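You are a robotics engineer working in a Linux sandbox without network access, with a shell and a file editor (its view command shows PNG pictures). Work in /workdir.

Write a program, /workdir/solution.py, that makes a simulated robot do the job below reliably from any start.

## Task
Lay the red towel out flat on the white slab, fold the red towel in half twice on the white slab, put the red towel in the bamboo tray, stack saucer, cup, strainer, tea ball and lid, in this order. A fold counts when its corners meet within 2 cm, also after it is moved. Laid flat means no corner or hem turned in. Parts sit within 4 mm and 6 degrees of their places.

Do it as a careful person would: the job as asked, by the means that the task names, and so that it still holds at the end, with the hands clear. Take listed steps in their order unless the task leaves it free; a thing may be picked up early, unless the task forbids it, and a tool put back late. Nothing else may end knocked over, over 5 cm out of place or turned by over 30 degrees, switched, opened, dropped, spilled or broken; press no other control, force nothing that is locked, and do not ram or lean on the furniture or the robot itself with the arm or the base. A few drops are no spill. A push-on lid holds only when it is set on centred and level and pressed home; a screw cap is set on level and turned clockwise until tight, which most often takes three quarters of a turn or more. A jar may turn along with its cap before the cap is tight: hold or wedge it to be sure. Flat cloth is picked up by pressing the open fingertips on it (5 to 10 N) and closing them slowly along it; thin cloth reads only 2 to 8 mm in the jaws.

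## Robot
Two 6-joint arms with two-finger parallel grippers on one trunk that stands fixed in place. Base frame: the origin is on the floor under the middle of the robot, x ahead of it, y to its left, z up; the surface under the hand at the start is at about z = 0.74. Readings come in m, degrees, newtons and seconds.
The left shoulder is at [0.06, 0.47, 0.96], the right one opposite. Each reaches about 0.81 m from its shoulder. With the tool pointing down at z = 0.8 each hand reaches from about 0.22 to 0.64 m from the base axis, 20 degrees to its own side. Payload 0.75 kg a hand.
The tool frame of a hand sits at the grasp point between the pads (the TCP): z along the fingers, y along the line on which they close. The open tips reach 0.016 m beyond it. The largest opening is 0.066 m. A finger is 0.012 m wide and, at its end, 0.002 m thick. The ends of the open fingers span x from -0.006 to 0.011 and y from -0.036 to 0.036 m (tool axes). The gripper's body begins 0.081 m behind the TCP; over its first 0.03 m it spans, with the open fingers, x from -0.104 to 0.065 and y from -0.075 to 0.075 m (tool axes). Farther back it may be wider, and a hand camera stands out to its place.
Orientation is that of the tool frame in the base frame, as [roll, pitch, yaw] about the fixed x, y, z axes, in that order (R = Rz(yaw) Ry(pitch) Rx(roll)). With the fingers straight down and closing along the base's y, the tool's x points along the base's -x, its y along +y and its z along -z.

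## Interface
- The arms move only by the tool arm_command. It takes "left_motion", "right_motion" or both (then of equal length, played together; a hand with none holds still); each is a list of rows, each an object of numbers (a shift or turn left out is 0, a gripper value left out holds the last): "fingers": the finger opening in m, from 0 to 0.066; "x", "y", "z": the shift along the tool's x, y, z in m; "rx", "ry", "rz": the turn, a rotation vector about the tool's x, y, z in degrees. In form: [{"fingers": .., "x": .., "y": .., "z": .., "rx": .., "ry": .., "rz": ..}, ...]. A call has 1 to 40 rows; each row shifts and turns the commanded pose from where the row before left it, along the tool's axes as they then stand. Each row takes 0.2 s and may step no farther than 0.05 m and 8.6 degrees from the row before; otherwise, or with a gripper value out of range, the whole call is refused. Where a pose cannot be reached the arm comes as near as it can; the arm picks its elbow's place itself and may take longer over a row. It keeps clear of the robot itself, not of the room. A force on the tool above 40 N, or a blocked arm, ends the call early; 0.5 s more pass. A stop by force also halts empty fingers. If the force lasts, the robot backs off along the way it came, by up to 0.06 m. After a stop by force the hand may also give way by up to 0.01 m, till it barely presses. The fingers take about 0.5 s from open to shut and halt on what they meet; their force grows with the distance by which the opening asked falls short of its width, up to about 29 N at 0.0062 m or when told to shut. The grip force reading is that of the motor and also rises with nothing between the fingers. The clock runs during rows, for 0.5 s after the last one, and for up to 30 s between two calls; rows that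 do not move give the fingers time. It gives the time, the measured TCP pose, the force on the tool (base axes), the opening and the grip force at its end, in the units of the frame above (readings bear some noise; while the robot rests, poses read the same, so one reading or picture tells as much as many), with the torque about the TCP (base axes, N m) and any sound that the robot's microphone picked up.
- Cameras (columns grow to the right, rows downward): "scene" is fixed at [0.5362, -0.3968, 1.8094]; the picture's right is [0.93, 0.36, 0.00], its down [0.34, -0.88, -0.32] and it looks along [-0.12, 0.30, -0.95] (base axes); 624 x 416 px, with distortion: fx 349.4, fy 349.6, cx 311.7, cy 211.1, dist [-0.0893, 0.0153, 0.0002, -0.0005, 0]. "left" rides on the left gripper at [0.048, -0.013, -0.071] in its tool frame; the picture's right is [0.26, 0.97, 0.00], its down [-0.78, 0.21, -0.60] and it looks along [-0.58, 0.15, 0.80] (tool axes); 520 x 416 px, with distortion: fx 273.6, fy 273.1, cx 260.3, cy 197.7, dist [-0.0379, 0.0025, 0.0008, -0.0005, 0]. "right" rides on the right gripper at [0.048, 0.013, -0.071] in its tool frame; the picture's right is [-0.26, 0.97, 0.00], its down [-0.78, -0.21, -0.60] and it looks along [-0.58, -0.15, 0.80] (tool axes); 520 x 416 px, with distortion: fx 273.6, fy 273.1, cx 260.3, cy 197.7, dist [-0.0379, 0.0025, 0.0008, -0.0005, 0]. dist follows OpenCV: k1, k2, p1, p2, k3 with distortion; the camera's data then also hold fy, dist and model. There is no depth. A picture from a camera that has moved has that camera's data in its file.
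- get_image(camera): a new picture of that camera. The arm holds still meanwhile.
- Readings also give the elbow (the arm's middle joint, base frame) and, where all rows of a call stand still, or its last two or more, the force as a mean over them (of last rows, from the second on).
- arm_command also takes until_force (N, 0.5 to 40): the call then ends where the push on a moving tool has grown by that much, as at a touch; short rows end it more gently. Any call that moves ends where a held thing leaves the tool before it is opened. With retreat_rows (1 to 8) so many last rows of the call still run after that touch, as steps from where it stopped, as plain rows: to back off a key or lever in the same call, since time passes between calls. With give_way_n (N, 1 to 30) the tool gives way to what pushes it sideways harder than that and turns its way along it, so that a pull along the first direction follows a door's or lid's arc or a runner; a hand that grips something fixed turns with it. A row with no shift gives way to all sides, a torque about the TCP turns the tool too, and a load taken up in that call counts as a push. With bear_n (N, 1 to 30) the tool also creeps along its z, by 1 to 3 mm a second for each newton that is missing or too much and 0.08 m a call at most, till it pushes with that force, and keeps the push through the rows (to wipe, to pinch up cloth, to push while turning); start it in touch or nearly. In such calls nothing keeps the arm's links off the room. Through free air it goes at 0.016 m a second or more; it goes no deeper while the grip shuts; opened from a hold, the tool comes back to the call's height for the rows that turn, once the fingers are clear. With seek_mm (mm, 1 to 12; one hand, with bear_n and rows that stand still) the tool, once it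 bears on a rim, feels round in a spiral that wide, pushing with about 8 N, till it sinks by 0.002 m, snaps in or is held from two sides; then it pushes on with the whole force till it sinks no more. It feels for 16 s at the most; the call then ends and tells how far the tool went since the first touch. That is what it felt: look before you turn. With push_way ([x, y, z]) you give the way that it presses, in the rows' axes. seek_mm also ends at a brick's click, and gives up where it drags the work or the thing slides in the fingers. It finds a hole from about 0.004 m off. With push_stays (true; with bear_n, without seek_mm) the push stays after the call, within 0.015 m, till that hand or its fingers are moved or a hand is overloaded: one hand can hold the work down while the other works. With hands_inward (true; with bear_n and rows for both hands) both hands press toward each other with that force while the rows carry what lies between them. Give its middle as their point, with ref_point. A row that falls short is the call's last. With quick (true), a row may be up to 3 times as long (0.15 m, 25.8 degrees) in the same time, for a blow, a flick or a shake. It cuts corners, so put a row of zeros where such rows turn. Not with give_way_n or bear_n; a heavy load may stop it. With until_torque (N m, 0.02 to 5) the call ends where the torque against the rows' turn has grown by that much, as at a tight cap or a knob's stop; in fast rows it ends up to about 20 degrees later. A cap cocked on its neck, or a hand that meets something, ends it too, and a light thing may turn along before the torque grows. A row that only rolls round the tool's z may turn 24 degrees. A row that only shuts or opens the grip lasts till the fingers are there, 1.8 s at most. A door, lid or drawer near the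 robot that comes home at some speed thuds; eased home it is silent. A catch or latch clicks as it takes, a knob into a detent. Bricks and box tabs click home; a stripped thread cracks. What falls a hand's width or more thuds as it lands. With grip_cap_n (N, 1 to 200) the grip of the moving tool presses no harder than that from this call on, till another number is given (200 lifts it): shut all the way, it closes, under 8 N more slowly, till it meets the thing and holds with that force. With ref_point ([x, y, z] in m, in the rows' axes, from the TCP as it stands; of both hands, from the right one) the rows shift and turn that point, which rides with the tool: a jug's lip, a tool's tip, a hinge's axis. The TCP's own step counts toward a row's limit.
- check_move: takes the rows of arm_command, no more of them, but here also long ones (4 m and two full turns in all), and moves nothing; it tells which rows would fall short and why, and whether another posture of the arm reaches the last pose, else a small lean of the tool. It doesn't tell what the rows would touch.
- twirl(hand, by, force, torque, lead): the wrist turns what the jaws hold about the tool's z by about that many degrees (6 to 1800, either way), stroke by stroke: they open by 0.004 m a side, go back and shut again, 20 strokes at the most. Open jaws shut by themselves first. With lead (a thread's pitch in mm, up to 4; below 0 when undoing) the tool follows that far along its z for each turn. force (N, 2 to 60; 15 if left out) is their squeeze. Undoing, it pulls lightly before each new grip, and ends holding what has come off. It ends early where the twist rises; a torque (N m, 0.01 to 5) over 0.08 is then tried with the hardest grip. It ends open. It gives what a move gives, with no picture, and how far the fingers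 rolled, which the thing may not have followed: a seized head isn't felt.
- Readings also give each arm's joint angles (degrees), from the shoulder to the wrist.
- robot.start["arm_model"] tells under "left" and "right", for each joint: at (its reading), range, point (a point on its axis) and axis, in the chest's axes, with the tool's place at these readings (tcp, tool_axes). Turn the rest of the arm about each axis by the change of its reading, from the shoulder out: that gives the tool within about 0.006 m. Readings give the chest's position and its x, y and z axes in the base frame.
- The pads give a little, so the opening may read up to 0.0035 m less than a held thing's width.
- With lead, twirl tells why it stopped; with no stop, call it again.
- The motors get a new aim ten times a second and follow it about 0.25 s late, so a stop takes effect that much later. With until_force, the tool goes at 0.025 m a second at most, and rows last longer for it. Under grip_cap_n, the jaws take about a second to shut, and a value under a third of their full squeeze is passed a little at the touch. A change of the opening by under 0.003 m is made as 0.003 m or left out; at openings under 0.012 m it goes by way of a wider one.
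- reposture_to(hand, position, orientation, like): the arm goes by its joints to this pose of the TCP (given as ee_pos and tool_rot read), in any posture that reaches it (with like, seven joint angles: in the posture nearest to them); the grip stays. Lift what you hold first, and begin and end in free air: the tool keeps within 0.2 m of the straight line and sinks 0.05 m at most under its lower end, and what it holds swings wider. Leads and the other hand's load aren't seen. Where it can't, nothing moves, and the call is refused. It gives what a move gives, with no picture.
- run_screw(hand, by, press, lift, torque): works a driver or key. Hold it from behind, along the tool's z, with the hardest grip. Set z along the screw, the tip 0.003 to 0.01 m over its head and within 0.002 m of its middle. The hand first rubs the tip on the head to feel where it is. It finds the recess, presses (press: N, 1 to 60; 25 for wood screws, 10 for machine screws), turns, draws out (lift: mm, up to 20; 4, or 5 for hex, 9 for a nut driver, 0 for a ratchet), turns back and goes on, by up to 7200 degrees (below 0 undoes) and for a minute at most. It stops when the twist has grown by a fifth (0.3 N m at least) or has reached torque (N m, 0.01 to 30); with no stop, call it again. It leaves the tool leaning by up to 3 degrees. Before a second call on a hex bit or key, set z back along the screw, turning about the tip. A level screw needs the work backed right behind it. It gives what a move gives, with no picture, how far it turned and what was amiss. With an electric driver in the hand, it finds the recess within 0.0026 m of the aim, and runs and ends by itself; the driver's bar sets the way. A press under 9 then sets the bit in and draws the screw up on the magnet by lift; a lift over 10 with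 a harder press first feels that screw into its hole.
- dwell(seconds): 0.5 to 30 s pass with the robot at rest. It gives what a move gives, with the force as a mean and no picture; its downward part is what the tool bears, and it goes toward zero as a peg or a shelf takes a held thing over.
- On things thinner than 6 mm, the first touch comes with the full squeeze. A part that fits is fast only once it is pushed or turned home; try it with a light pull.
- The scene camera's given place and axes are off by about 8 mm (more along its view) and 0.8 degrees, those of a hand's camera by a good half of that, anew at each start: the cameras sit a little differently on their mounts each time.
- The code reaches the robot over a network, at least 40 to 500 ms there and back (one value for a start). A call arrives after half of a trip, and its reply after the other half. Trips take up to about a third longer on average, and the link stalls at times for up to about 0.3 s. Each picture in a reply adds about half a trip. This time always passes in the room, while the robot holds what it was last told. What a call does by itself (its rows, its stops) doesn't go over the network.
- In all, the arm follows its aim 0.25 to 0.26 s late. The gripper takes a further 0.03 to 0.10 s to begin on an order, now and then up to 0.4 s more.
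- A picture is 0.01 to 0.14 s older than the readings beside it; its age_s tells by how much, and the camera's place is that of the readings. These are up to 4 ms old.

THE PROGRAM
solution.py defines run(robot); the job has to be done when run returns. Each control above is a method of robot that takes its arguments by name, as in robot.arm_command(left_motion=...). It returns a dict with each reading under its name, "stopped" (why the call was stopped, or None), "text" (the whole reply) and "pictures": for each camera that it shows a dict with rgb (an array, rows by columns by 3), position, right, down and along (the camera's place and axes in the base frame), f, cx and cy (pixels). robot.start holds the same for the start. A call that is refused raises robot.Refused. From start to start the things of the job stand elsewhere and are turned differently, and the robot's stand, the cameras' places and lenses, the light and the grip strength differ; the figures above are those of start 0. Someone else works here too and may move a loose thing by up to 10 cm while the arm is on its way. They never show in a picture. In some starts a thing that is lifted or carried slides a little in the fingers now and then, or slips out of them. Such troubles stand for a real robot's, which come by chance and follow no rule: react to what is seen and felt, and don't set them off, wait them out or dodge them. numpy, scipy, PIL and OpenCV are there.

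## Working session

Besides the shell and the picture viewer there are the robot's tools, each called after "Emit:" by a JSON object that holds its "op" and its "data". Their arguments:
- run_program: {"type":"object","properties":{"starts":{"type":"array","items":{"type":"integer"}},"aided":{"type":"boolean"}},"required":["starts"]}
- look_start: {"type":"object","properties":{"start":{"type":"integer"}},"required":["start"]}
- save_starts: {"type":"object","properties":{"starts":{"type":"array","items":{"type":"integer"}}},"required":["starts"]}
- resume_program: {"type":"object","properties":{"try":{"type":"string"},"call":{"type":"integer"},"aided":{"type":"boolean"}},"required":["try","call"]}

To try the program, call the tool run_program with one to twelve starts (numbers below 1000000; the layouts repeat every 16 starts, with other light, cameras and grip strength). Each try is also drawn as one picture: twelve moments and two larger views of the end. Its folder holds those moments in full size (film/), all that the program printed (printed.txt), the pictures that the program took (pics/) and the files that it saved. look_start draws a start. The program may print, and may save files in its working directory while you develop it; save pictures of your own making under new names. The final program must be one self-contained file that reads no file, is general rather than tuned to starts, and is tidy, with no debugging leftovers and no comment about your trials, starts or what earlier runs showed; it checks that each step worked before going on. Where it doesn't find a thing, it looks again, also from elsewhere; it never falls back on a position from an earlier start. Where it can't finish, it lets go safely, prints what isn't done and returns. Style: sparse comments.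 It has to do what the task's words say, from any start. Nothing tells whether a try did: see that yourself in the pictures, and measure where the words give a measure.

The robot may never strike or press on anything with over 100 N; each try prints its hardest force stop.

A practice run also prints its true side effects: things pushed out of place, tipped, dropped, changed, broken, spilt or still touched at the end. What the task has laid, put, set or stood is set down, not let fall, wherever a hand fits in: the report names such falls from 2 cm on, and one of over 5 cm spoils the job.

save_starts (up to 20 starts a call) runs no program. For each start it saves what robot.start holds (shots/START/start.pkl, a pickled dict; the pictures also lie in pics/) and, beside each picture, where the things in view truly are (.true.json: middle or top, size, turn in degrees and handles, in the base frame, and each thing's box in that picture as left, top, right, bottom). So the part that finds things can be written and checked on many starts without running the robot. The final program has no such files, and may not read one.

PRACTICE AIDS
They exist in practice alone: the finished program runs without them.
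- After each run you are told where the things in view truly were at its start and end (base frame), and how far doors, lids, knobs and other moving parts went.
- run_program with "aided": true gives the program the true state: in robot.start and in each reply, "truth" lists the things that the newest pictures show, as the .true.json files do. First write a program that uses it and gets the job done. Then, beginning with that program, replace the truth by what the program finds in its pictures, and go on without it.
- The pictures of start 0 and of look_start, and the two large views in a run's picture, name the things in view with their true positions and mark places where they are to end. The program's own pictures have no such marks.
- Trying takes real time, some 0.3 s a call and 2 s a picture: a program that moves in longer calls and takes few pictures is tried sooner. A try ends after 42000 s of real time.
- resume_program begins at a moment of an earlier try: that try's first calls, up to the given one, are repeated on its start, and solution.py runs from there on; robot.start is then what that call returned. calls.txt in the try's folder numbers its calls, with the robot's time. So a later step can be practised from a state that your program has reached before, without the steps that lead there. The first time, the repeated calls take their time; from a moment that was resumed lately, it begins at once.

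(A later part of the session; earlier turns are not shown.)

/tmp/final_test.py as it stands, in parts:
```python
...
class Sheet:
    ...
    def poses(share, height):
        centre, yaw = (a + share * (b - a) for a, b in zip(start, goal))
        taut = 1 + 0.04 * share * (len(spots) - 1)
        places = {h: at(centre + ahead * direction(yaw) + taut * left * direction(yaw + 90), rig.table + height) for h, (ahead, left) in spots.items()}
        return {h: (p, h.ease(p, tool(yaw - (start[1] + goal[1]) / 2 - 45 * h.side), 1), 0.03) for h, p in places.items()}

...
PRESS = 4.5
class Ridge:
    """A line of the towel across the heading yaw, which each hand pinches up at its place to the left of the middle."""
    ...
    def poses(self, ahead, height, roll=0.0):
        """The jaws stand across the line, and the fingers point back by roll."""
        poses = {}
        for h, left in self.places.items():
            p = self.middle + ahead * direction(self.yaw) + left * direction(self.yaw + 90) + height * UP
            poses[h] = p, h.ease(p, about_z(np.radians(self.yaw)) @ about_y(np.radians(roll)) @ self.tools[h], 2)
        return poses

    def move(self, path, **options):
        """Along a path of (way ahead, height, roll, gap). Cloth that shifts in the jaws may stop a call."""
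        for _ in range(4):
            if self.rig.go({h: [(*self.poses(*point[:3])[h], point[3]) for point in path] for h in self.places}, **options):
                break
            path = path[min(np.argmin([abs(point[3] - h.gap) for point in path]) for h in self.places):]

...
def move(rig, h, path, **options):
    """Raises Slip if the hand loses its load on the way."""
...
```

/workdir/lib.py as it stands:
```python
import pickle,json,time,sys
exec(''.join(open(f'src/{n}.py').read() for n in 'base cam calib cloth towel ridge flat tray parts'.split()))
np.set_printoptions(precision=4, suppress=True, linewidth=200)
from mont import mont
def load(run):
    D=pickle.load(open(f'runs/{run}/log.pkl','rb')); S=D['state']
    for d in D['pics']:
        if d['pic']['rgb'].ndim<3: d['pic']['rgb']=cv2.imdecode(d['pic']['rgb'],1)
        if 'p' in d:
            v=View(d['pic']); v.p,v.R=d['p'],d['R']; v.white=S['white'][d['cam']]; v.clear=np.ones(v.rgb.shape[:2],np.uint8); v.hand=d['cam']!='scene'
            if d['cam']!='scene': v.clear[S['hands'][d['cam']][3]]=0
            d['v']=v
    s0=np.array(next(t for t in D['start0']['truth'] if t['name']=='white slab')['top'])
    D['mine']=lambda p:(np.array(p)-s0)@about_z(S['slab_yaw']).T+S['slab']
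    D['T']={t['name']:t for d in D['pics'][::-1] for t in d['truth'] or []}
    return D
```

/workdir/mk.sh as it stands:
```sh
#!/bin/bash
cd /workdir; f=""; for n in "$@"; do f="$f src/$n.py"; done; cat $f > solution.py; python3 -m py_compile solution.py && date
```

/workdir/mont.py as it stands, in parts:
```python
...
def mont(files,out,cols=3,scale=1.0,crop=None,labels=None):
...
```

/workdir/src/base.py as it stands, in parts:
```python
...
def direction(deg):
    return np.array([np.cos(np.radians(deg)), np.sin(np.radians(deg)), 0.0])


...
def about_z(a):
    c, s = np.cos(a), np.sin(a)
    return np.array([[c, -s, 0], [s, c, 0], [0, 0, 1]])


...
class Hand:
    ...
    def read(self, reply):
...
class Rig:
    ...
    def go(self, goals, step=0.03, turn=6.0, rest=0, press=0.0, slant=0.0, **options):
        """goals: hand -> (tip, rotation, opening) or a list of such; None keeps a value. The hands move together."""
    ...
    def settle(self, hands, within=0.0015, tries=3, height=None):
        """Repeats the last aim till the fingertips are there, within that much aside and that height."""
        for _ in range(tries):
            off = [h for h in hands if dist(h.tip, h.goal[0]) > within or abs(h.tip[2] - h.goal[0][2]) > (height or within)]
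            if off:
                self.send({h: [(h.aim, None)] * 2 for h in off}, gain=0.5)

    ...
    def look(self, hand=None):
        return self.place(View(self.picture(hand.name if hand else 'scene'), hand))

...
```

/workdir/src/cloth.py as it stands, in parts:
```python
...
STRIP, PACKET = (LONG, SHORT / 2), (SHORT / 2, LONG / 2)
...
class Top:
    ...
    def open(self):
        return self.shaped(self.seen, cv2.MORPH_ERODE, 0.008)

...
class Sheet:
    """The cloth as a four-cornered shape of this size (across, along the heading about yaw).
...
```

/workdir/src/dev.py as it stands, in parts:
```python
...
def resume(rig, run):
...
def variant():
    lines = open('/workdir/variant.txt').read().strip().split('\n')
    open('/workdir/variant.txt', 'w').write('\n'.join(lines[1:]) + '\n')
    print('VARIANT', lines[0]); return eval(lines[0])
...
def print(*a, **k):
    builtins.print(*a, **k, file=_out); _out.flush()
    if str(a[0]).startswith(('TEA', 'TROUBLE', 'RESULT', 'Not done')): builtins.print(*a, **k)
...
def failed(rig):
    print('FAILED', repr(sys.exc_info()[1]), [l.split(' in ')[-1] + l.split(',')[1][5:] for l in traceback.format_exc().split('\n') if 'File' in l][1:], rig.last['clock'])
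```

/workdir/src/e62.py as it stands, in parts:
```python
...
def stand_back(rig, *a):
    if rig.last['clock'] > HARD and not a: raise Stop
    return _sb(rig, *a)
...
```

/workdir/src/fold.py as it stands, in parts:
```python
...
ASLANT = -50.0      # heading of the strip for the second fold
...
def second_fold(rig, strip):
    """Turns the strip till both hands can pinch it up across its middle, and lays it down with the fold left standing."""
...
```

```bash
cd /workdir && cat p5.py && python3 p5.py 174 && cat hp.py zz.py
```

```text
import sys,glob,re,numpy as np
for pat in sys.argv[1:]:
  for f in sorted(glob.glob(f'runs/{pat}_start*/mine.txt')):
    L=open(f).read().split('\n'); pl=None
    for i,l in enumerate(L):
        if l.startswith('pinched'): last=l.split()[-2:]
        if l.startswith('spun'):
            j=next((k for k in range(i,len(L)) if L[k].startswith('pinched')),None)
            if not j: continue
            g=lambda l:np.array(eval(re.search(r'(\[\[.*?\]\])',l)[1]))
            fl=[x for x in L[:i] if x.startswith('flat t')][-1]; top=[k for k in range(4) if g(fl)[k,0]<0]; c=g(l); p=g(L[j])
            o=[next(k for k in range(4) if (k in top)==t and (c[k,0]>0)==fr) for t,fr in ((1,1),(0,1),(1,0),(0,0))]
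            d=(abs(c[:,0])-abs(p[:,0]))[o]
            dn=[re.search(r'\[(.*?)\]',x)[1].split() for x in L[i:j] if x.startswith('   down')]
            dr=[x for x in L[i:j] if 'drifted' in x][0]; dr=re.findall(r'\(([\d.]+), np.float64\(([-\d.]+)\), array\(\[(.*?)\]',dr)
            res=next((x for x in L[j:] if x.startswith(('laid','flat t'))),'')
            print(f[5:8],f[14:16],'pleat',[int(float(v)*1e4) for v in last],'dx %2d %2d'%(c[o[0],0]-c[o[1],0],c[o[2],0]-c[o[3],0]),'gathered F %2d %2d R %2d %2d'%tuple(d),'x',[round(float(v[0])) for v in dn],'drift',[(round(float(a)*1e3),round(float(b)),round(float(v.split(',')[0])),round(float(v.split(',')[1]))) for a,b,v in dr],'gap',[int(float(v)*1e4) for v in L[j].split()[-2:]],res.split('all')[1].split()[0] if res.startswith('laid') else '-')
174 10 pleat [20, 20] dx  1  7 gathered F 30 18 R 31 28 x [0, 2] drift [(13, 6, -1, -3), (13, 12, 5, -4)] gap [28, 32] 132
174 10 pleat [20, 20] dx  6  4 gathered F 16 16 R 23 23 x [2, -1] drift [(13, 7, 0, -4), (13, 10, 2, 0)] gap [40, 42] 13
174 10 pleat [22, 22] dx -2  6 gathered F 20 20 R 35 27 x [-1, -3] drift [(13, 8, -4, -4), (14, 7, 0, 0)] gap [39, 34] 50
174 10 pleat [22, 22] dx -3  0 gathered F 15 16 R 36 26 x [-1, -2] drift [(14, 7, 2, -8), (14, 7, 4, 0)] gap [36, 57] 38
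174 10 pleat [22, 22] dx  3  3 gathered F 19 17 R 29 29 x [0, -2] drift [(12, 8, -3, -6), (13, 7, 2, -3)] gap [37, 23] 125
174 10 pleat [20, 20] dx -1  3 gathered F 16 16 R 26 26 x [-1, -1] drift [(13, 6, -2, -6), (14, 9, 3, -1)] gap [33, 36] 13
174 10 pleat [21, 21] dx -3 -1 gathered F 15 16 R 17 18 x [-1, -3] drift [(15, 9, -3, -6), (14, 11, 0, -6)] gap [25, 21] 102
174 10 pleat [21, 21] dx  2 11 gathered F 18 16 R 30 32 x [0, -4] drift [(14, 10, -1, -4), (14, 11, 1, 0)] gap [32, 28] 106
174 10 pleat [21, 21] dx -1  3 gathered F 11 12 R 25 27 x [1, -1] drift [(13, 6, -1, -6), (13, 11, 2, -1)] gap [0, 25] -
174 10 pleat [21, 21] dx -1  2 gathered F 19 19 R 19 20 x [1, -1] drift [(13, 8, -1, -4), (13, 14, -1, -2)] gap [28, 40] 16
174 92 pleat [22, 22] dx -1  1 gathered F 19 20 R 25 25 x [0, 0] drift [(13, 7, -3, -4), (14, 12, 1, 0)] gap [28, 38] 14
174 92 pleat [20, 22] dx -4  0 gathered F 19 18 R 25 25 x [-2, -1] drift [(14, 9, -3, -4), (13, 10, 2, 0)] gap [28, 40] 22
174 93 pleat [22, 22] dx  1  5 gathered F 26 20 R 21 22 x [0, -2] drift [(13, 6, -3, -5), (13, 10, 2, -1)] gap [0, 22] -
174 93 pleat [22, 22] dx -3  2 gathered F 19 19 R 19 20 x [0, -2] drift [(12, 10, -1, -4), (14, 10, 2, -3)] gap [27, 31] 48
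174 94 pleat [22, 22] dx  5  5 gathered F 16 14 R 26 26 x [0, 0] drift [(13, 8, -3, -3), (12, 10, 5, -1)] gap [28, 37] 20
174 94 pleat [22, 22] dx -5  3 gathered F 19 20 R 28 27 x [0, -1] drift [(14, 10, -4, -4), (14, 12, 3, 2)] gap [35, 33] 31
174 94 pleat [20, 22] dx  4  5 gathered F 19 18 R 22 22 x [-1, -3] drift [(13, 10, -4, -5), (14, 9, 3, -3)] gap [33, 37] 22
174 96 pleat [22, 22] dx  2  7 gathered F 17 18 R 27 28 x [0, -2] drift [(13, 9, -3, -3), (13, 11, 4, 1)] gap [19, 23] 157
174 96 pleat [22, 22] dx  6  5 gathered F 18 17 R 23 23 x [-2, -4] drift [(14, 10, -4, 0), (14, 11, 1, -4)] gap [32, 22] 127
174 96 pleat [22, 22] dx  3  3 gathered F 17 15 R 34 33 x [0, -4] drift [(14, 6, -1, -2), (14, 10, 2, 0)] gap [38, 36] 19
174 97 pleat [21, 21] dx  1  3 gathered F 29 32 R 22 21 x [0, -1] drift [(14, 7, -3, -4), (14, 10, 1, -3)] gap [18, 32] 225
174 97 pleat [21, 23] dx  6  4 gathered F 22 22 R 21 21 x [2, -2] drift [(13, 9, 1, -4), (14, 11, 1, -3)] gap [23, 23] 152
174 98 pleat [22, 22] dx  1  0 gathered F 17 17 R 39 37 x [0, 1] drift [(13, 8, -8, -3), (14, 11, 6, 2)] gap [19, 22] 293
174 99 pleat [22, 22] dx  6  4 gathered F 18 12 R 32 29 x [0, -4] drift [(13, 8, -2, -7), (12, 8, 2, -3)] gap [0, 23] -
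174 99 pleat [22, 22] dx -1  3 gathered F 17 15 R 25 26 x [0, -4] drift [(12, 8, -3, -2), (14, 6, 2, -3)] gap [34, 22] 119
174 99 pleat [22, 22] dx  1  2 gathered F 15 16 R 24 23 x [-1, -1] drift [(14, 5, -4, -4), (13, 11, 3, -2)] gap [41, 57] 17
import pickle,cv2,sys,os
from mont import mont
ims=[];lab=[]
for a in sys.argv[1:]:
    r,ks=a.split(':');D=pickle.load(open(f'runs/{r}/log.pkl','rb'))
    for i,d in enumerate(D['pics']):
        if d['cam']!='scene' and d['tag'] in ks.split(',') or str(i) in ks.split(','):
            im=cv2.imdecode(d['pic']['rgb'],1)[:,:,::-1]
            ims.append((im[::-1,::-1] if d['cam']!='scene' else im[:,52:572]).copy());lab.append('%s #%d %s %s'%(r[:3]+'s'+r[9:],i,d['tag'],d['cam']))
mont(ims,'v/m.png',int(os.environ.get('C',2)),float(os.environ.get('S',1)),labels=lab)
exec(open('lib.py').read())
# zz.py run:i,j ... : big top views centred on the towel
import os
ims=[];lab=[]
for a in sys.argv[1:]:
    r,ks=a.split(':');D=load(r)
    for k in ks.split(','):
        for i in ([int(k)] if k.lstrip('-').isdigit() else [i for i,d in enumerate(D['pics']) if d['tag']==k and d['cam']=='scene']):
            d=D['pics'][i];t=next(t for t in d['truth'] if t['name']=='red towel')
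            top=Top(d['v'],at(D['mine'](t['centre']),D['state']['table']+0.001),float(os.environ.get('H',0.23)),float(os.environ.get('ST',0.0011)))
            im=np.ascontiguousarray(np.clip(top.rgb*225,0,255).astype(np.uint8)[...,::-1])
            for c in D['mine'](t['own_corners']): cv2.circle(im,tuple(int(v) for v in top.pixels(c)),3,(0,255,0),1)
            n=len(im);cut=float(os.environ.get('CUT',0.13));ims.append(im[::-1,::-1][int(n*cut):int(n*(1-cut))]);lab.append('%s #%d %s %.2f'%(r[:3]+r[9:].join('s '),i,d['tag'],t['lies_open']))
mont(ims,'v/m.png',int(os.environ.get('C',3)),1,labels=lab)
```

```bash
cd /workdir && C=3 S=0.9 python3 hp.py "174_start96:half shut,raised" && grep -n -A12 "^spun" runs/174_start96/mine.txt | cut -c1-230 | head -60
```

```text
101:spun t=712 pairs 395 391 cross 10 7 all 398 [[-199, 62, 1], [196, 69, 1], [198, 64, 5], [-192, 69, 1]]
102-   down left [-0.3  0.4  1. ] tilt 32
103-   down right [-2.4  1.8  9. ] tilt 32
104-   drifted [(0.0128, np.float64(9.4), array([-3.4, -2.7,  0.4])), (0.0132, np.float64(10.6), array([ 3.6,  1.3, -0.1]))]
105-   shut [(0.0019, 27.2), (0.0024, 26.6)]
106-pinched t=733 pairs 349 347 cross 7 6 all 353 [[-171, 78, 1], [178, 62, 1], [181, 57, 5], [-165, 82, 3]] hands [-3, -55, 6] [2, 47, 8] 0.0019 0.0024
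107-   grip [27.2, 26.6]
108-raised t=736 pairs 346 341 cross 8 6 all 347 [[-169, 75, 1], [177, 61, 1], [177, 57, 5], [-163, 79, 3]] hands [-2, -57, 32] [1, 45, 34] 0.0019 0.0024
109-hang t=751 pairs 77 23 cross 151 72 all 151 [[-329, -75, 1], [-313, -1, 11], [-293, 61, 41], [-312, 66, 53]] hands [-294, -56, 223] [-291, 47, 224] 0.0019 0.0023
110-   flung 2.3
111-touch t=753 pairs 108 13 cross 169 53 all 169 [[-288, -60, 2], [-228, 28, 18], [-197, 69, 3], [-196, 82, 1]] hands [-80, -61, 88] [-75, 38, 92] 0.0019 0.0023
112-laid t=757 pairs 97 5 cross 157 62 all 157 [[-227, -81, 1], [-196, 10, 17], [-176, 67, 3], [-180, 69, 4]] hands [-6, -50, 18] [-9, 53, 17] 0.0019 0.0023
113-steered t=762 pairs 96 5 cross 153 66 all 157 [[-219, -87, 1], [-188, 2, 20], [-168, 62, 2], [-172, 59, 3]] hands [0, -54, 11] [1, 45, 12] 0.0019 0.0023
--
189:spun t=1184 pairs 392 392 cross 6 5 all 397 [[195, 65, 4], [-196, 63, 10], [-191, 64, 9], [201, 66, 7]]
190-   down left [-1.7  1.5  1.1] tilt 32
191-   down right [-3.6 -1.3  6.2] tilt 32
192-   drifted [(0.0137, np.float64(10.1), array([-4. , -0.1,  0.3])), (0.0143, np.float64(10.7), array([ 0.8, -4.1, -0.3]))]
193-   shut [(0.0048, 4.3), (0.0022, 26.7)]
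194-pinched t=1209 pairs 352 351 cross 5 5 all 356 [[178, 61, 4], [-173, 73, 10], [-168, 73, 9], [183, 60, 6]] hands [-2, -51, 6] [-1, 46, 9] 0.0032 0.0022
195-   grip [26.9, 27.0]
196-raised t=1212 pairs 348 346 cross 3 4 all 350 [[176, 61, 4], [-172, 73, 10], [-168, 73, 9], [178, 61, 6]] hands [-3, -54, 31] [1, 42, 34] 0.0032 0.0022
197-hang t=1227 pairs 14 38 cross 112 107 all 116 [[-312, -26, 1], [-326, -26, 4], [-318, 69, 50], [-280, 72, 43]] hands [-294, -54, 219] [-290, 45, 224] 0.0029 0.0022
198-   flung 2.1
199-touch t=1229 pairs 13 14 cross 122 114 all 126 [[-251, -25, 1], [-253, -28, 14], [-195, 70, 9], [-188, 79, 1]] hands [-78, -54, 98] [-82, 45, 91] 0.0029 0.0022
200-laid t=1233 pairs 13 15 cross 123 114 all 127 [[-214, -34, 1], [-215, -37, 14], [-171, 68, 9], [-163, 78, 1]] hands [-5, -55, 19] [-1, 44, 20] 0.0029 0.0022
201-steered t=1238 pairs 13 21 cross 125 112 all 129 [[-206, -42, 1], [-206, -45, 14], [-171, 61, 9], [-155, 72, 1]] hands [-5, -49, 9] [3, 47, 11] 0.0029 0.0023
--
270:spun t=1672 pairs 391 391 cross 4 8 all 394 [[-197, 65, 1], [194, 70, 1], [197, 65, 6], [-194, 67, 1]]
271-   down left [0.5 3.5 9.8] tilt 33
272-   down right [-4.  -0.2  4.1] tilt 32
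273-   drifted [(0.0142, np.float64(5.9), array([-1.3, -2. ,  0.2])), (0.0144, np.float64(9.8), array([ 1.6,  0.3, -0.3]))]
274-   shut [(0.0061, 6.6), (0.0036, 26.9)]
275-pinched t=1697 pairs 343 342 cross 4 7 all 345 [[-164, 85, 1], [179, 65, 1], [180, 60, 5], [-160, 87, 1]] hands [-1, -50, 8] [0, 46, 8] 0.0038 0.0036
276-   grip [17.9, 26.8]
277-raised t=1699 pairs 333 332 cross 4 7 all 336 [[-161, 82, 1], [171, 66, 1], [174, 61, 5], [-158, 83, 1]] hands [0, -55, 40] [1, 45, 35] 0.0038 0.0036
278-hang t=1715 pairs 10 20 cross 21 17 all 21 [[-302, 66, 41], [-307, 75, 44], [-291, 78, 47], [-307, 78, 58]] hands [-296, -55, 221] [-291, 46, 226] 0.0038 0.0032
279-   flung 2.4
280-touch t=1717 pairs 6 17 cross 5 16 all 21 [[-207, 52, 6], [-204, 56, 7], [-190, 62, 1], [-203, 53, 8]] hands [-74, -58, 96] [-76, 45, 92] 0.0038 0.003
281-laid t=1720 pairs 6 15 cross 5 14 all 19 [[-193, 64, 7], [-189, 68, 7], [-176, 72, 1], [-188, 65, 8]] hands [-11, -51, 15] [-9, 49, 17] 0.0041 0.0029
282-steered t=1726 pairs 6 15 cross 5 14 all 19 [[-185, 57, 7], [-182, 62, 7], [-169, 65, 1], [-181, 59, 8]] hands [-5, -55, 9] [1, 42, 11] 0.0036 0.0024
```

View /workdir/v/m.png

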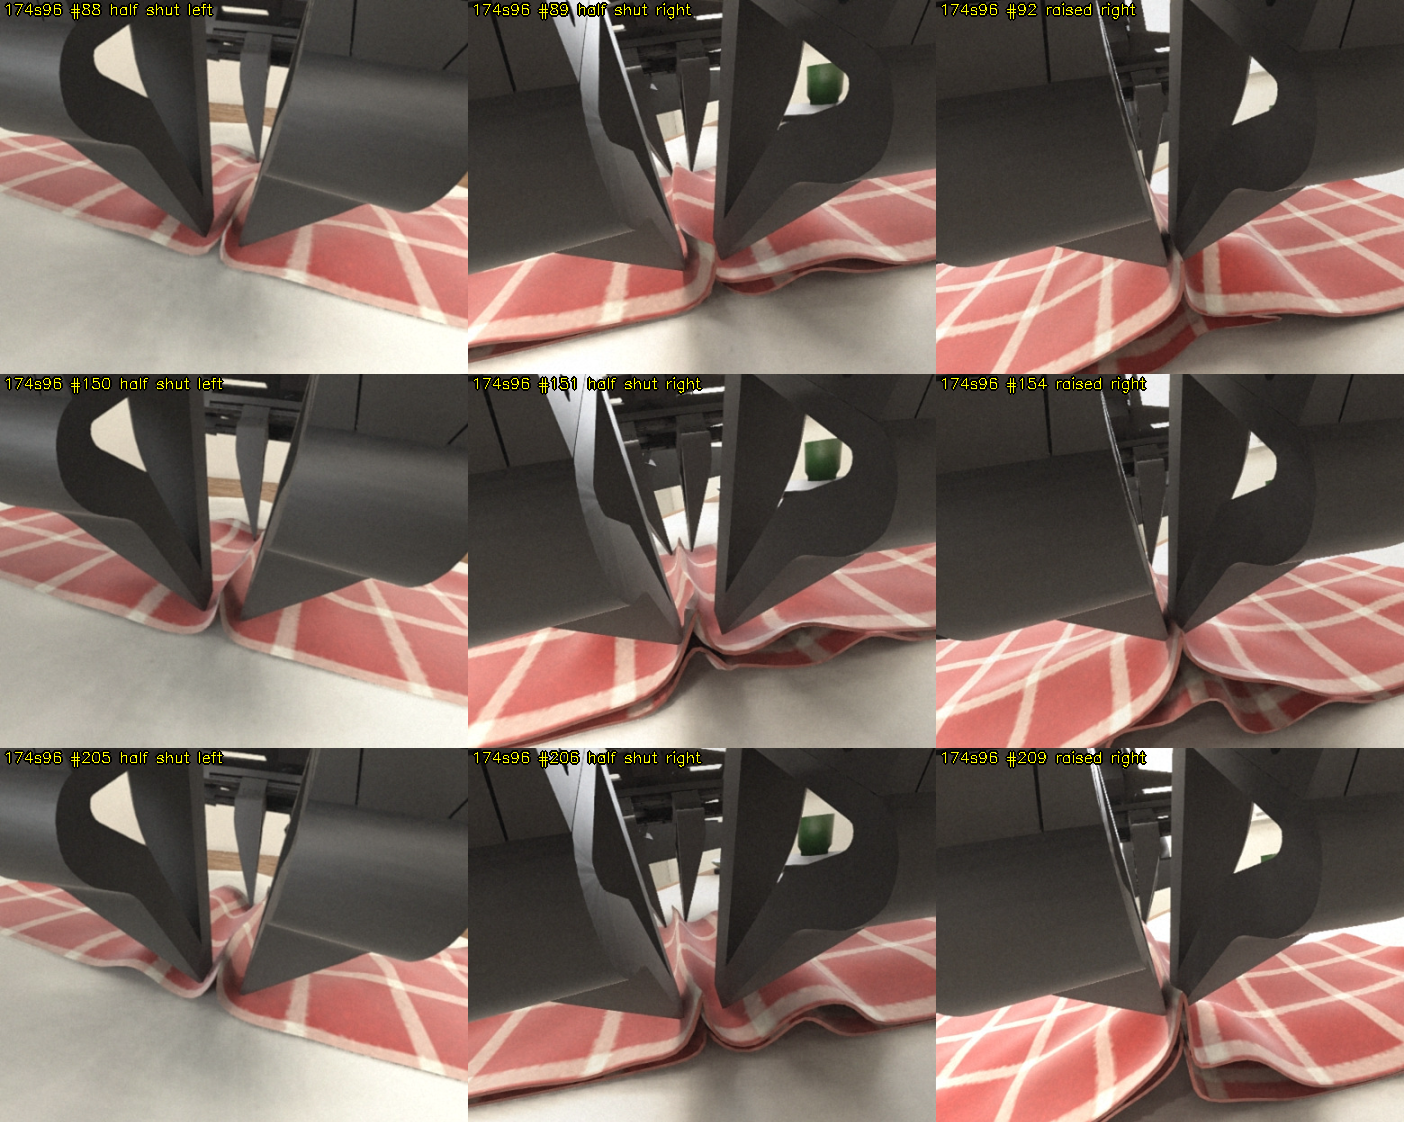

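```bash
cd /workdir && cat > hs2.py <<'E'
import pickle,cv2,sys,os,glob,re,numpy as np
from mont import mont
items=[]
cam=os.environ.get('CAM','right'); tag=os.environ.get('TAG','half shut')
for pat in sys.argv[1:]:
  for f in sorted(glob.glob(f'runs/{pat}_start*/log.pkl')):
    D=pickle.load(open(f,'rb')); L=open(f.replace('log.pkl','mine.txt')).read().split('\n')
    gaps=[next(x for x in L[i:] if x.startswith('pinched')).split()[-2:] for i,l in enumerate(L) if 'drifted' in l]
    P=[(i,d) for i,d in enumerate(D['pics']) if d['cam']==cam and d['tag']==tag]
    for (i,d),g in zip(P,gaps):
        im=cv2.imdecode(d['pic']['rgb'],1)[::-1,::-1,::-1][170:390,130:420]
        items.append((float(g[cam=='right']),im.copy(),'%s #%d %d %d'%(f[14:-8],i,float(g[0])*1e4,float(g[1])*1e4)))
items.sort(key=lambda x:x[0])
mont([x[1] for x in items],'v/m.png',int(os.environ.get('C',6)),float(os.environ.get('S',1)),labels=[x[2] for x in items])
E
python3 hs2.py 174
```

```text
(no output)
```

View /workdir/v/m.png

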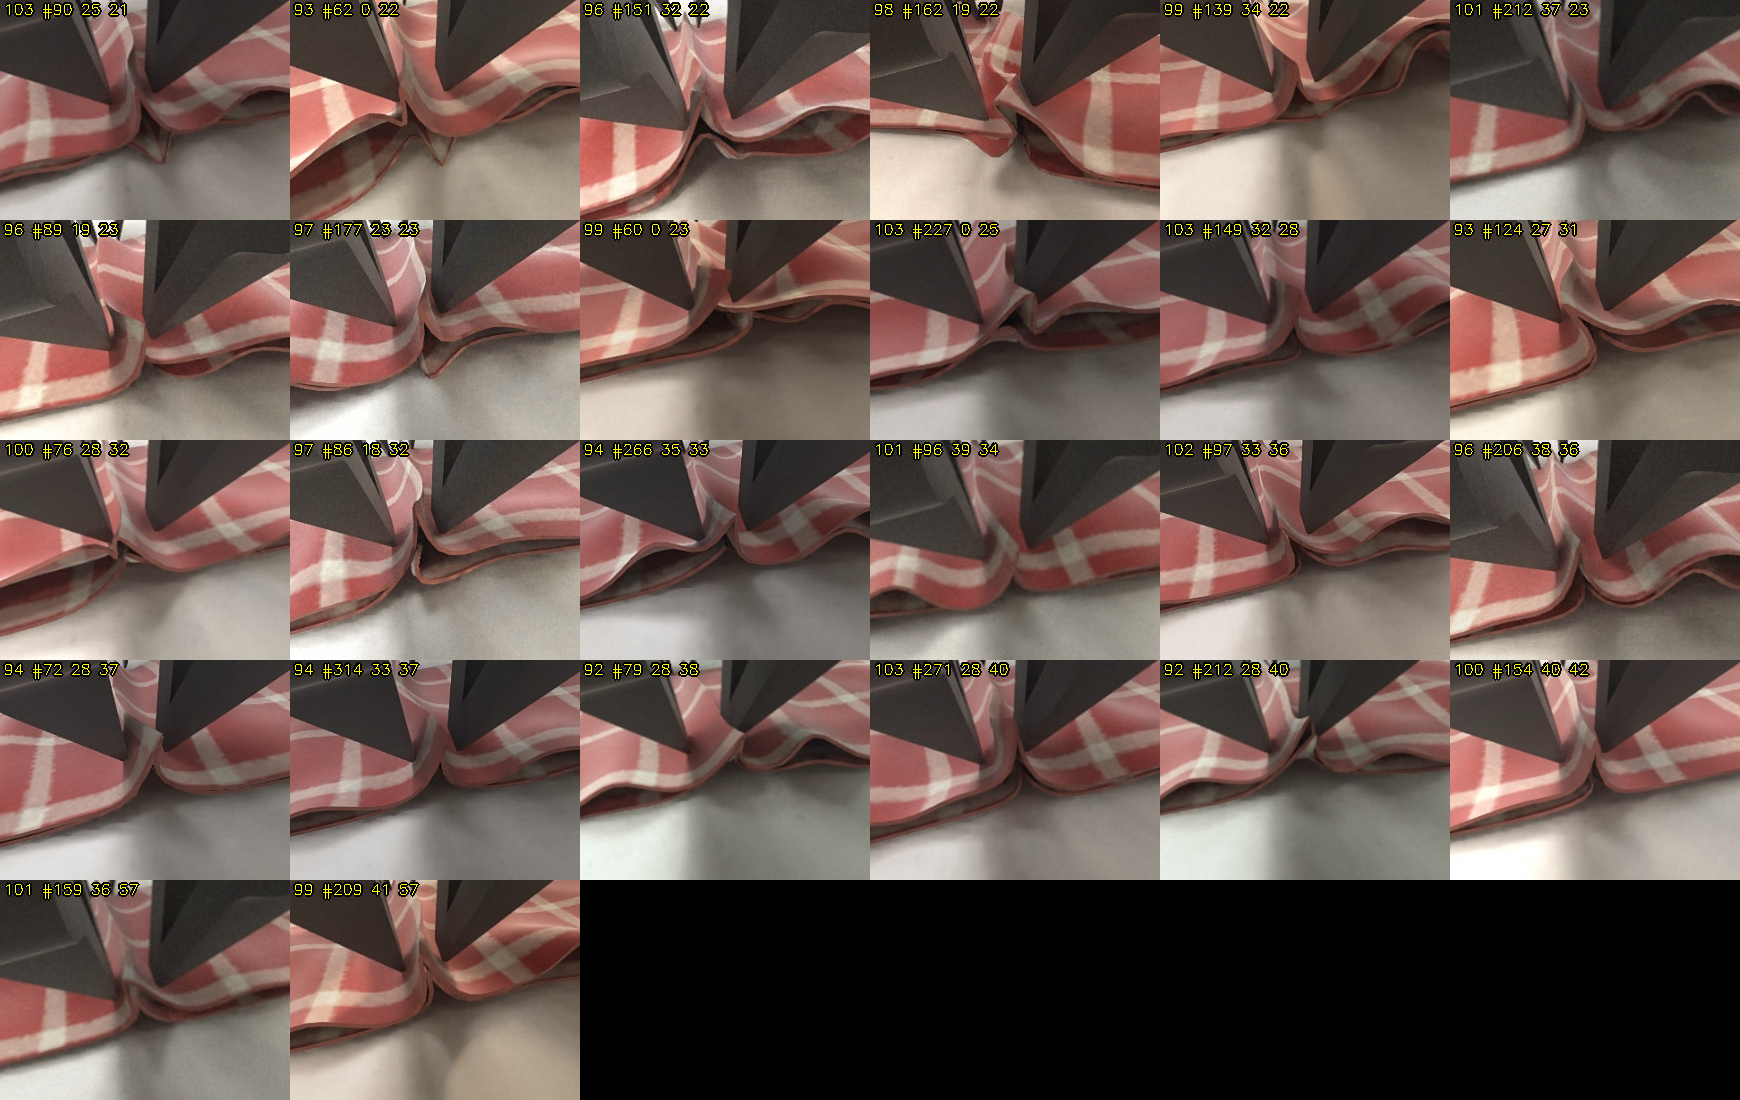

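```bash
cd /workdir && cat callat.py; for s in 93 99 100 103 97; do python3 callat.py 174_start$s:turn_strip; done; grep -n -B3 -A8 "^spun" runs/174_start93/mine.txt | head -24 | cut -c1-200; cat dry.py | head -30
```

```text
import pickle,sys
# callat.py run:picture ... : the call number before that picture
for a in sys.argv[1:]:
    r,k=a.split(':');D=pickle.load(open(f'runs/{r}/log.pkl','rb'))
    d=D['pics'][int(k)] if k.lstrip('-').isdigit() else next(d for d in D['pics'] if d['tag']==k)
    L=[l.split() for l in open(f'runs/{r}/calls.txt') if l[0].isdigit()]
    print(a,min((l for l in L if l[3]!='get_image'),key=lambda l:abs(float(l[1])-d['clock'])))
174_start93:turn_strip ['187', '356.9', 's', 'arm_command']
174_start99:turn_strip ['225', '456.8', 's', 'arm_command']
174_start100:turn_strip ['254', '451.0', 's', 'arm_command']
174_start103:turn_strip ['308', '586.9', 's', 'arm_command']
174_start97:turn_strip ['315', '598.6', 's', 'arm_command']
54-FOLD t=337 pairs 385 389 cross 6 9 all 391 [[63, -195, 4], [67, 190, 12], [65, 196, 5], [68, -193, 1]]
55-  [turn_strip #60 t=357] [[366, -270, 4], [665, -23, 11], [668, -18, 5], [370, -273, 1]] open 0.52 top 0.751
56-   sheet 1.057 yaw -50 [109.  93. 106. 112.] [ 0. -3. -3. -0.] [6. 5. 6. 6.] [ -1. -10.] 137
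57:spun t=357 pairs 388 392 cross 6 8 all 393 [[195, 63, 4], [-193, 65, 11], [-198, 64, 5], [194, 68, 1]]
58-   down left [-0.1  4.1  9.3] tilt 33
59-   down right [-2.1 -0.1  5.4] tilt 31
60-   drifted [(0.0131, np.float64(5.7), array([-2.8, -4.7, -0.4])), (0.0131, np.float64(9.6), array([ 1.8, -0.7,  0.7]))]
61-   shut [(0.0, 25.1), (0.0025, 7.7)]
62-pinched t=378 pairs 342 351 cross 6 9 all 351 [[169, 104, 4], [-172, 76, 12], [-176, 75, 5], [174, 107, 1]] hands [-2, -53, 7] [0, 46, 9] 0.0 0.0022
63-   grip [25.5, 33.4]
64-FAILED Slip() ['second_fold 1688'] 383.1
65-   tray [ 0.4069 -0.5113  0.7602] -94.0 0.9
--
147-FOLD t=748 pairs 390 385 cross 4 10 all 390 [[62, -196, 6], [70, 194, 1], [65, 192, 9], [64, -193, 8]]
148-  [turn_strip #122 t=768] [[363, -268, 6], [669, -22, 1], [665, -20, 9], [366, -268, 7]] open 0.52 top 0.749
149-   sheet 1.025 yaw -50 [103. 102. 100. 113.] [ 1. -6.  5. -1.] [5. 5. 3. 7.] [ 3. -8.] 132
150:spun t=768 pairs 393 388 cross 3 9 all 393 [[198, 61, 6], [-195, 70, 1], [-193, 66, 9], [195, 63, 7]]
151-   down left [ 0.3 -0.5  0.1] tilt 32
152-   down right [-1.9 -1.   3.1] tilt 30
153-!! hands 12 mm apart 779.2
154-   drifted [(0.0124, np.float64(9.6), array([-0.9, -4.3, -0.5])), (0.0135, np.float64(10.3), array([ 2.1, -3. ,  0.4]))]
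155-   shut [(0.0027, 33.2), (0.004, 4.7)]
156-pinched t=790 pairs 354 350 cross 3 9 all 354 [[179, 65, 6], [-175, 76, 1], [-174, 71, 9], [176, 66, 7]] hands [0, -54, 6] [-2, 45, 10] 0.0027 0.0031
157-   grip [32.7, 32.2]
import pickle,sys,traceback,types
SRC=list('' if l.endswith('#D') else l for n in 'base cam calib cloth towel ridge flat tray fold'.split() for l in open(f'src/{n}.py').read().split('\n')); exec('\n'.join(SRC))
start=pickle.load(open('shots/0/start.pkl','rb'))
W={}; NOW={}
def send(self,tracks,free=True,gain=1,**o):
    st=[f for f in traceback.extract_stack() if f.name not in('send','go','draw','<module>','lead','settle','move_jaws','<lambda>')]
    key=NOW['case']+' '+'/'.join(f.name for f in st[-2:])+' '+SRC[st[-1].lineno-1].strip()[:44]*(st[-1].filename=='<string>') if st else ''; w=W.setdefault(key,[1,99,1,1,0])
    for steps in zip(*tracks.values()):
        if o.get('quick'): print(st[-2].name[:4],'%.0f'%max(np.degrees(np.abs(q-h.q).max()) for h,(q,g) in zip(tracks,steps)),end=' ')
        for h,(q,g) in zip(tracks,steps):
            h.q=h.aim=h.order=h.slack=q
            if g is not None: h.gap=max(g,0.003)
        B=[h.balls(*h.pose,h.gap) for h in self.hands]
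        w[0]=min(w[0],space(*B)); w[1]=min([w[1]]+[np.degrees(min((h.q-LOW).min(),(HIGH-h.q).min())) for h in tracks])
        for c,r in B:
            w[2]=min(w[2],(np.hypot(np.maximum(c[:,0]-0.185,0),np.maximum(c[:,2]-0.833,0))-r).min()); w[3]=min(w[3],(c[:,2]-r)[np.r_[:14,22]].min()-0.74)
        w[4]=max([w[4]]+[np.degrees(np.arccos(min(-h.pose[1][2,2],1))) for h in tracks])
    return True
squeeze=lambda *a:None; Rig.send=send; Hand.pushing=lambda s,q,f:q
Rig.fingers=lambda s,hs,o,**k:[setattr(h,'gap',o) for h in hs]
Rig.look=lambda *a:None
def fake(c,yaw,size=(LONG,SHORT),waist=(0,0)):
    k=np.array([at(c,0.74)+a*size[1]/2*direction(yaw)+b*size[0]/2*direction(yaw+90) for a,b in((1,1),(-1,1),(-1,-1),(1,-1))])
    return types.SimpleNamespace(corners=k,middle=k.mean(0),depth=size[1]-waist[0],yaw=yaw,share=1,lack=np.zeros(4),waist=waist,lines=[((a+b)/2,unit(b-a)) for a,b in zip(k,np.roll(k,-1,0))])
see_corner=lambda rig,h,guess,*a:guess
def see_end(rig,c,ends,r): NOW['end']=edge_between(*ends); return ends
see_edge=lambda *a:0.0
hang_length=(lambda f:lambda rig,h:(rig.go({other(rig,h): carry(other(rig,h), [0.36, 0.4 * -h.side, rig.table + 0.24], 35, 100 * h.side)}),NOW['len'])[1])(0)
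_slide=slide
def slide(rig,a,b,s): NOW['slid']=b; _slide(rig,a,b,s)
```

```bash
cd /workdir && cat > src/e63.py <<'E'

def drift(self, gap, floor):
    aside = direction(self.yaw - 90)
    for target, length, lead in V['seg']:
        if target > gap:
            self.move([(0, floor + 0.008, 0, gap), (0, floor + 0.008, 0, target), (0, floor + 0.008, 0, target)], step=0.006, grip_cap_n=200)
            self.rig.settle(list(self.places), 0.0015, height=0.005)
            self.move([(0, floor, 0, target)], step=0.005, free=False); gap = target
            continue
        goals, start = {h: [] for h in self.places}, self.middle
        for row, way in enumerate(np.r_[0, np.linspace(0, length, int(length / V['v']) + 1)]):
            self.middle = start + way * aside
            for h, pose in self.poses(0, floor).items():
                goals[h].append((*pose, gap if row < lead else target))
        self.rig.go(goals, press=V['N'], slant=0.2 * aside, grip_cap_n=7); gap = target
        print('   drifted', [(h.gap, h.force[2], ((h.tip - self.poses(0, floor)[h][0]) @ about_z(np.radians(self.yaw)) * 1000).round(1)) for h in self.places])
        self.rig.look(self.rig.right, 'seg')
    return max(h.gap for h in self.places)
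Ridge.drift = drift
_pinch = Ridge.pinch
Ridge.pinch = lambda self, gap, floor, press=PRESS, drift=False: _pinch(self, V['G'], floor, press, drift)
def job(rig):
    global V
    V = dict(G=0.054, N=8, v=0.0043, seg=[(0.041, 0.026, 3), (0.028, 0.024, 2), (0.014, 0.024, 2)]) | variant()
    resume(rig, '174')
    strip = Sheet(stand_back(rig, 0.004), STRIP, ASLANT)
    try: second_fold(rig, strip)
    except Slip: failed(rig)
E
printf '{}\n{}\n{}\n' > variant.txt; echo 2400 > dog.txt; ./mk.sh base cam calib cloth dev towel ridge flat tray fold parts tea e63
```

```text
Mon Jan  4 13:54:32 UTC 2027
```

Emit:
{"op": "resume_program", "data": {"try": "174_start93", "call": 187, "aided": true}}

```text
start 93: the program ran to its end; ended at 419 s after 39 calls; force stops 0; side effects: towel tray was pushed out of place; picture: runs/175_start93/film.png
truly, at the start (base frame, m): red towel middle [0.619, 0.116, 0.763], its own corners [[0.619, 0.231, 0.741], [0.567, 0.093, 0.742], [0.647, 0.005, 0.741], [0.64, 0.203, 0.741]], 22% lying open; white slab top [0.498, 0.03, 0.74], turned -90.0 degrees; towel tray top [0.5, -0.37, 0.746], turned -73.0 degrees; green saucer middle [0.343, 0.299, 0.757], turned 68.0 degrees; green tea cup middle [0.471, 0.422, 0.783], turned -90.0 degrees; tea strainer middle [0.498, 0.327, 0.771], turned -90.0 degrees; pressed tea ball middle [0.585, 0.327, 0.762], turned -91.0 degrees; green cup lid middle [0.692, 0.299, 0.756], turned 114.0 degrees; tea board middle [0.473, 0.375, 0.747], turned -90.0 degrees
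truly, at the end (base frame, m): red towel middle [0.394, -0.072, 0.745], its own corners [[0.481, -0.02, 0.741], [0.5, -0.031, 0.746], [0.49, -0.003, 0.746], [0.484, -0.01, 0.741]], 28% lying open; white slab top [0.498, 0.03, 0.74], turned -90.0 degrees; towel tray top [0.401, -0.512, 0.746], turned 176.0 degrees; green saucer middle [0.343, 0.299, 0.757], turned 68.0 degrees; green tea cup middle [0.471, 0.422, 0.783], turned -90.0 degrees; tea strainer middle [0.498, 0.327, 0.771], turned -90.0 degrees; pressed tea ball middle [0.585, 0.327, 0.762], turned -91.0 degrees; green cup lid middle [0.692, 0.299, 0.756], turned 114.0 degrees; bamboo tray middle [0.401, -0.512, 0.751], turned 176.0 degrees; tea board middle [0.473, 0.375, 0.747], turned -90.0 degrees
```

Emit:
{"op": "resume_program", "data": {"try": "174_start100", "call": 254, "aided": true}}

```text
start 100: the program ran to its end; ended at 506 s after 39 calls; force stops 0; side effects: towel tray was pushed out of place; picture: runs/176_start100/film.png
truly, at the start (base frame, m): red towel middle [0.569, 0.129, 0.764], its own corners [[0.626, 0.22, 0.741], [0.52, 0.125, 0.741], [0.514, 0.022, 0.741], [0.688, 0.154, 0.741]], 22% lying open; white slab top [0.448, 0.03, 0.74], turned -90.0 degrees; towel tray top [0.437, -0.258, 0.746], turned -76.0 degrees; green saucer middle [0.302, 0.361, 0.757], turned 94.0 degrees; green tea cup middle [0.408, 0.405, 0.783], turned -88.0 degrees; tea strainer middle [0.439, 0.311, 0.771], turned -88.0 degrees; pressed tea ball middle [0.526, 0.315, 0.762], turned -89.0 degrees; green cup lid middle [0.678, 0.369, 0.756], turned -109.0 degrees; tea board middle [0.412, 0.358, 0.747], turned -88.0 degrees; bamboo tray middle [0.437, -0.258,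 0.751], turned -76.0 degrees
truly, at the end (base frame, m): red towel middle [0.4, -0.072, 0.745], its own corners [[0.496, -0.028, 0.741], [0.499, -0.019, 0.753], [0.497, -0.007, 0.744], [0.493, -0.013, 0.742]], 26% lying open; white slab top [0.448, 0.03, 0.74], turned -90.0 degrees; towel tray top [0.36, -0.518, 0.746], turned 175.0 degrees; green saucer middle [0.302, 0.361, 0.757], turned 94.0 degrees; green tea cup middle [0.408, 0.405, 0.783], turned -88.0 degrees; tea strainer middle [0.439, 0.311, 0.771], turned -88.0 degrees; pressed tea ball middle [0.526, 0.315, 0.762], turned -89.0 degrees; green cup lid middle [0.678, 0.369, 0.756], turned -109.0 degrees; bamboo tray middle [0.36, -0.518, 0.751], turned 175.0 degrees; tea board middle [0.412, 0.358, 0.747], turned -88.0 degrees
```

```bash
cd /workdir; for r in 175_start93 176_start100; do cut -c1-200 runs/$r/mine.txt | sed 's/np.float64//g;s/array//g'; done
cat > hq.py <<'E'
import pickle,cv2,sys,os,glob
from mont import mont
ims=[];lab=[]
for r in sys.argv[1:]:
  for f in sorted(glob.glob(f'runs/{r}*/log.pkl')):
    D=pickle.load(open(f,'rb'))
    for i,d in enumerate(D['pics']):
        if d['cam']==os.environ.get('CAM','right') and d['tag'] in os.environ.get('T','seg,raised,freed').split(','):
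            ims.append(cv2.imdecode(d['pic']['rgb'],1)[::-1,::-1,::-1][130:416,70:470].copy());lab.append('%s #%d %s'%(f[5:8]+'s'+f[14:-8],i,d['tag']))
mont(ims,'v/m.png',int(os.environ.get('C',5)),float(os.environ.get('S',0.9)),labels=lab)
E
python3 hq.py 175 176
```

```text
VARIANT {}
  [job #0 t=357] [[366, -270, 4], [665, -23, 11], [668, -18, 5], [370, -273, 1]] open 0.52 top 0.751
   sheet 1.056 yaw -50 [109.  93.  99. 112.] [ 0. -6. -0. -1.] [6. 4. 4. 7.] [ -1. -10.] 137
spun t=357 pairs 388 392 cross 6 8 all 393 [[195, 63, 4], [-193, 66, 11], [-198, 64, 5], [194, 68, 1]]
   down left [-0.4  0.9  3.8] tilt 33
   down right [-3.3 -0.5  5.3] tilt 31
   drifted [(0.0394, (8.9), ([-1.8, -5. , -0.2])), (0.0396, (11.3), ([ 0.9, -0.6,  0.9]))]
   drifted [(0.0268, (8.2), ([-2.1, -4.8, -0.4])), (0.0275, (11.1), ([ 0.5, -0.4,  0.8]))]
   drifted [(0.014, (8.0), ([-2.7, -5.5, -0.7])), (0.014, (10.7), ([ 0.9, -1.5,  0.4]))]
   shut [(0.0049, 5.8), (0.0049, 3.7)]
pinched t=384 pairs 333 341 cross 5 11 all 341 [[169, 79, 4], [-164, 76, 12], [-171, 73, 5], [170, 82, 1]] hands [-1, -54, 7] [-1, 44, 10] 0.0031 0.0034
   grip [25.0, 26.5]
raised t=385 pairs 322 332 cross 5 12 all 332 [[165, 75, 4], [-157, 77, 12], [-166, 74, 5], [166, 79, 1]] hands [0, -58, 35] [1, 44, 33] 0.0031 0.0034
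hang t=400 pairs 51 11 cross 11 45 all 51 [[-283, 64, 41], [-326, 75, 66], [-300, 54, 36], [-294, 64, 36]] hands [-292, -56, 223] [-294, 46, 224] 0.0031 0.0031
   flung 1.8
touch t=401 pairs 27 10 cross 11 32 all 35 [[-186, 73, 1], [-174, 96, 9], [-200, 78, 8], [-197, 72, 1]] hands [-80, -55, 92] [-78, 47, 94] 0.0029 0.0031
laid t=404 pairs 25 9 cross 11 31 all 32 [[-169, 67, 1], [-160, 90, 8], [-184, 70, 8], [-180, 65, 1]] hands [-6, -55, 18] [-8, 47, 19] 0.0031 0.0032
steered t=409 pairs 22 11 cross 11 30 all 30 [[-159, 59, 1], [-158, 80, 6], [-180, 59, 7], [-170, 58, 1]] hands [-3, -55, 10] [-1, 40, 12] 0.0029 0.0031
freed t=412 pairs 23 10 cross 10 30 all 30 [[-156, 60, 1], [-153, 82, 6], [-175, 62, 6], [-167, 59, 1]] hands [22, -58, 67] [27, 43, 73] 0.0497 0.0499
  [second_fold #15 t=419] [[488, -22, 1], [507, -33, 6], [497, -5, 6], [491, -12, 1]] open 0.28 top 0.764
   sheet 1.133 yaw -116 [114. 111. 111. 102.] [ 16. -20.  17.   2.] [ 4. 23.  2.  5.] [ -6. -13.] 205
CHECK False [[8, 11, 7, 3], [7, 12, 19, 22]]
FOLD t=419 pairs 23 10 cross 10 30 all 30 [[-82, 56, 1], [-80, 77, 6], [-101, 56, 6], [-92, 54, 1]]
FAILED Slip() ['second_fold 1702', 'folded 1662'] 418.7
VARIANT {}
  [job #0 t=451] [[333, -271, 4], [635, -24, 10], [638, -17, 1], [335, -272, 1]] open 0.53 top 0.751
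   sheet 1.066 yaw -51 [120. 103.  88. 110.] [ 4. -8.  3. -4.] [6. 4. 4. 8.] [ -3. -10.] 139
spun t=451 pairs 390 396 cross 4 12 all 396 [[196, 66, 4], [-193, 65, 10], [-200, 62, 1], [196, 68, 1]]
   down left [-0.8  3.7  7.4] tilt 33
   down right [-0.8 -0.9  5.2] tilt 32
   drifted [(0.0392, (7.1), ([-1.4, -3.7,  0.1])), (0.0396, (9.8), ([ 2.6, -2.2, -0.1]))]
   drifted [(0.0276, (6.1), ([-0.5, -3. ,  0.2])), (0.028, (9.5), ([ 3.3, -1.6, -0.2]))]
   drifted [(0.0126, (6.1), ([ 0.2, -3.6, -0. ])), (0.0126, (8.1), ([ 4.4, -1.7, -0.2]))]
   shut [(0.0036, 31.4), (0.004, 5.2)]
pinched t=475 pairs 342 348 cross 3 11 all 349 [[180, 65, 4], [-162, 83, 10], [-169, 82, 1], [179, 66, 1]] hands [1, -52, 8] [-1, 46, 10] 0.0036 0.0034
   grip [31.5, 32.3]
raised t=476 pairs 300 311 cross 4 12 all 311 [[141, 86, 3], [-159, 78, 10], [-166, 76, 1], [145, 85, 1]] hands [1, -54, 40] [-1, 46, 37] 0.0036 0.0034
hang t=489 pairs 37 4 cross 13 33 all 37 [[-297, 67, 48], [-331, 60, 58], [-304, 57, 39], [-305, 61, 40]] hands [-292, -56, 222] [-293, 45, 223] 0.0036 0.0032
   flung 1.2
touch t=490 pairs 14 5 cross 15 20 all 20 [[-184, 69, 1], [-186, 73, 14], [-200, 62, 5], [-196, 60, 3]] hands [-82, -54, 96] [-81, 50, 96] 0.0034 0.003
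laid t=492 pairs 14 5 cross 15 21 all 21 [[-169, 66, 1], [-171, 70, 14], [-186, 59, 4], [-181, 57, 3]] hands [-4, -54, 13] [-5, 45, 16] 0.004 0.003
steered t=497 pairs 14 7 cross 15 18 all 20 [[-152, 69, 1], [-159, 72, 13], [-171, 63, 4], [-165, 61, 2]] hands [-3, -57, 12] [0, 40, 12] 0.0036 0.0022
freed t=499 pairs 15 7 cross 15 15 all 21 [[-155, 68, 1], [-164, 67, 13], [-175, 61, 4], [-168, 59, 2]] hands [22, -60, 68] [27, 44, 75] 0.0496 0.0502
  [second_fold #15 t=506] [[494, -26, 1], [497, -17, 13], [495, -5, 4], [491, -11, 2]] open 0.26 top 0.761
   sheet 1.081 yaw -115 [105. 129. 109. 104.] [-1.  5.  3.  7.] [13.  4.  5.  4.] [-4. -7.] 202
CHECK True [[8, 7, 5, 3], [1, 8, 10, 8]]
FOLD t=506 pairs 15 7 cross 15 15 all 21 [[-81, 69, 1], [-90, 68, 13], [-100, 61, 4], [-93, 60, 2]]
```

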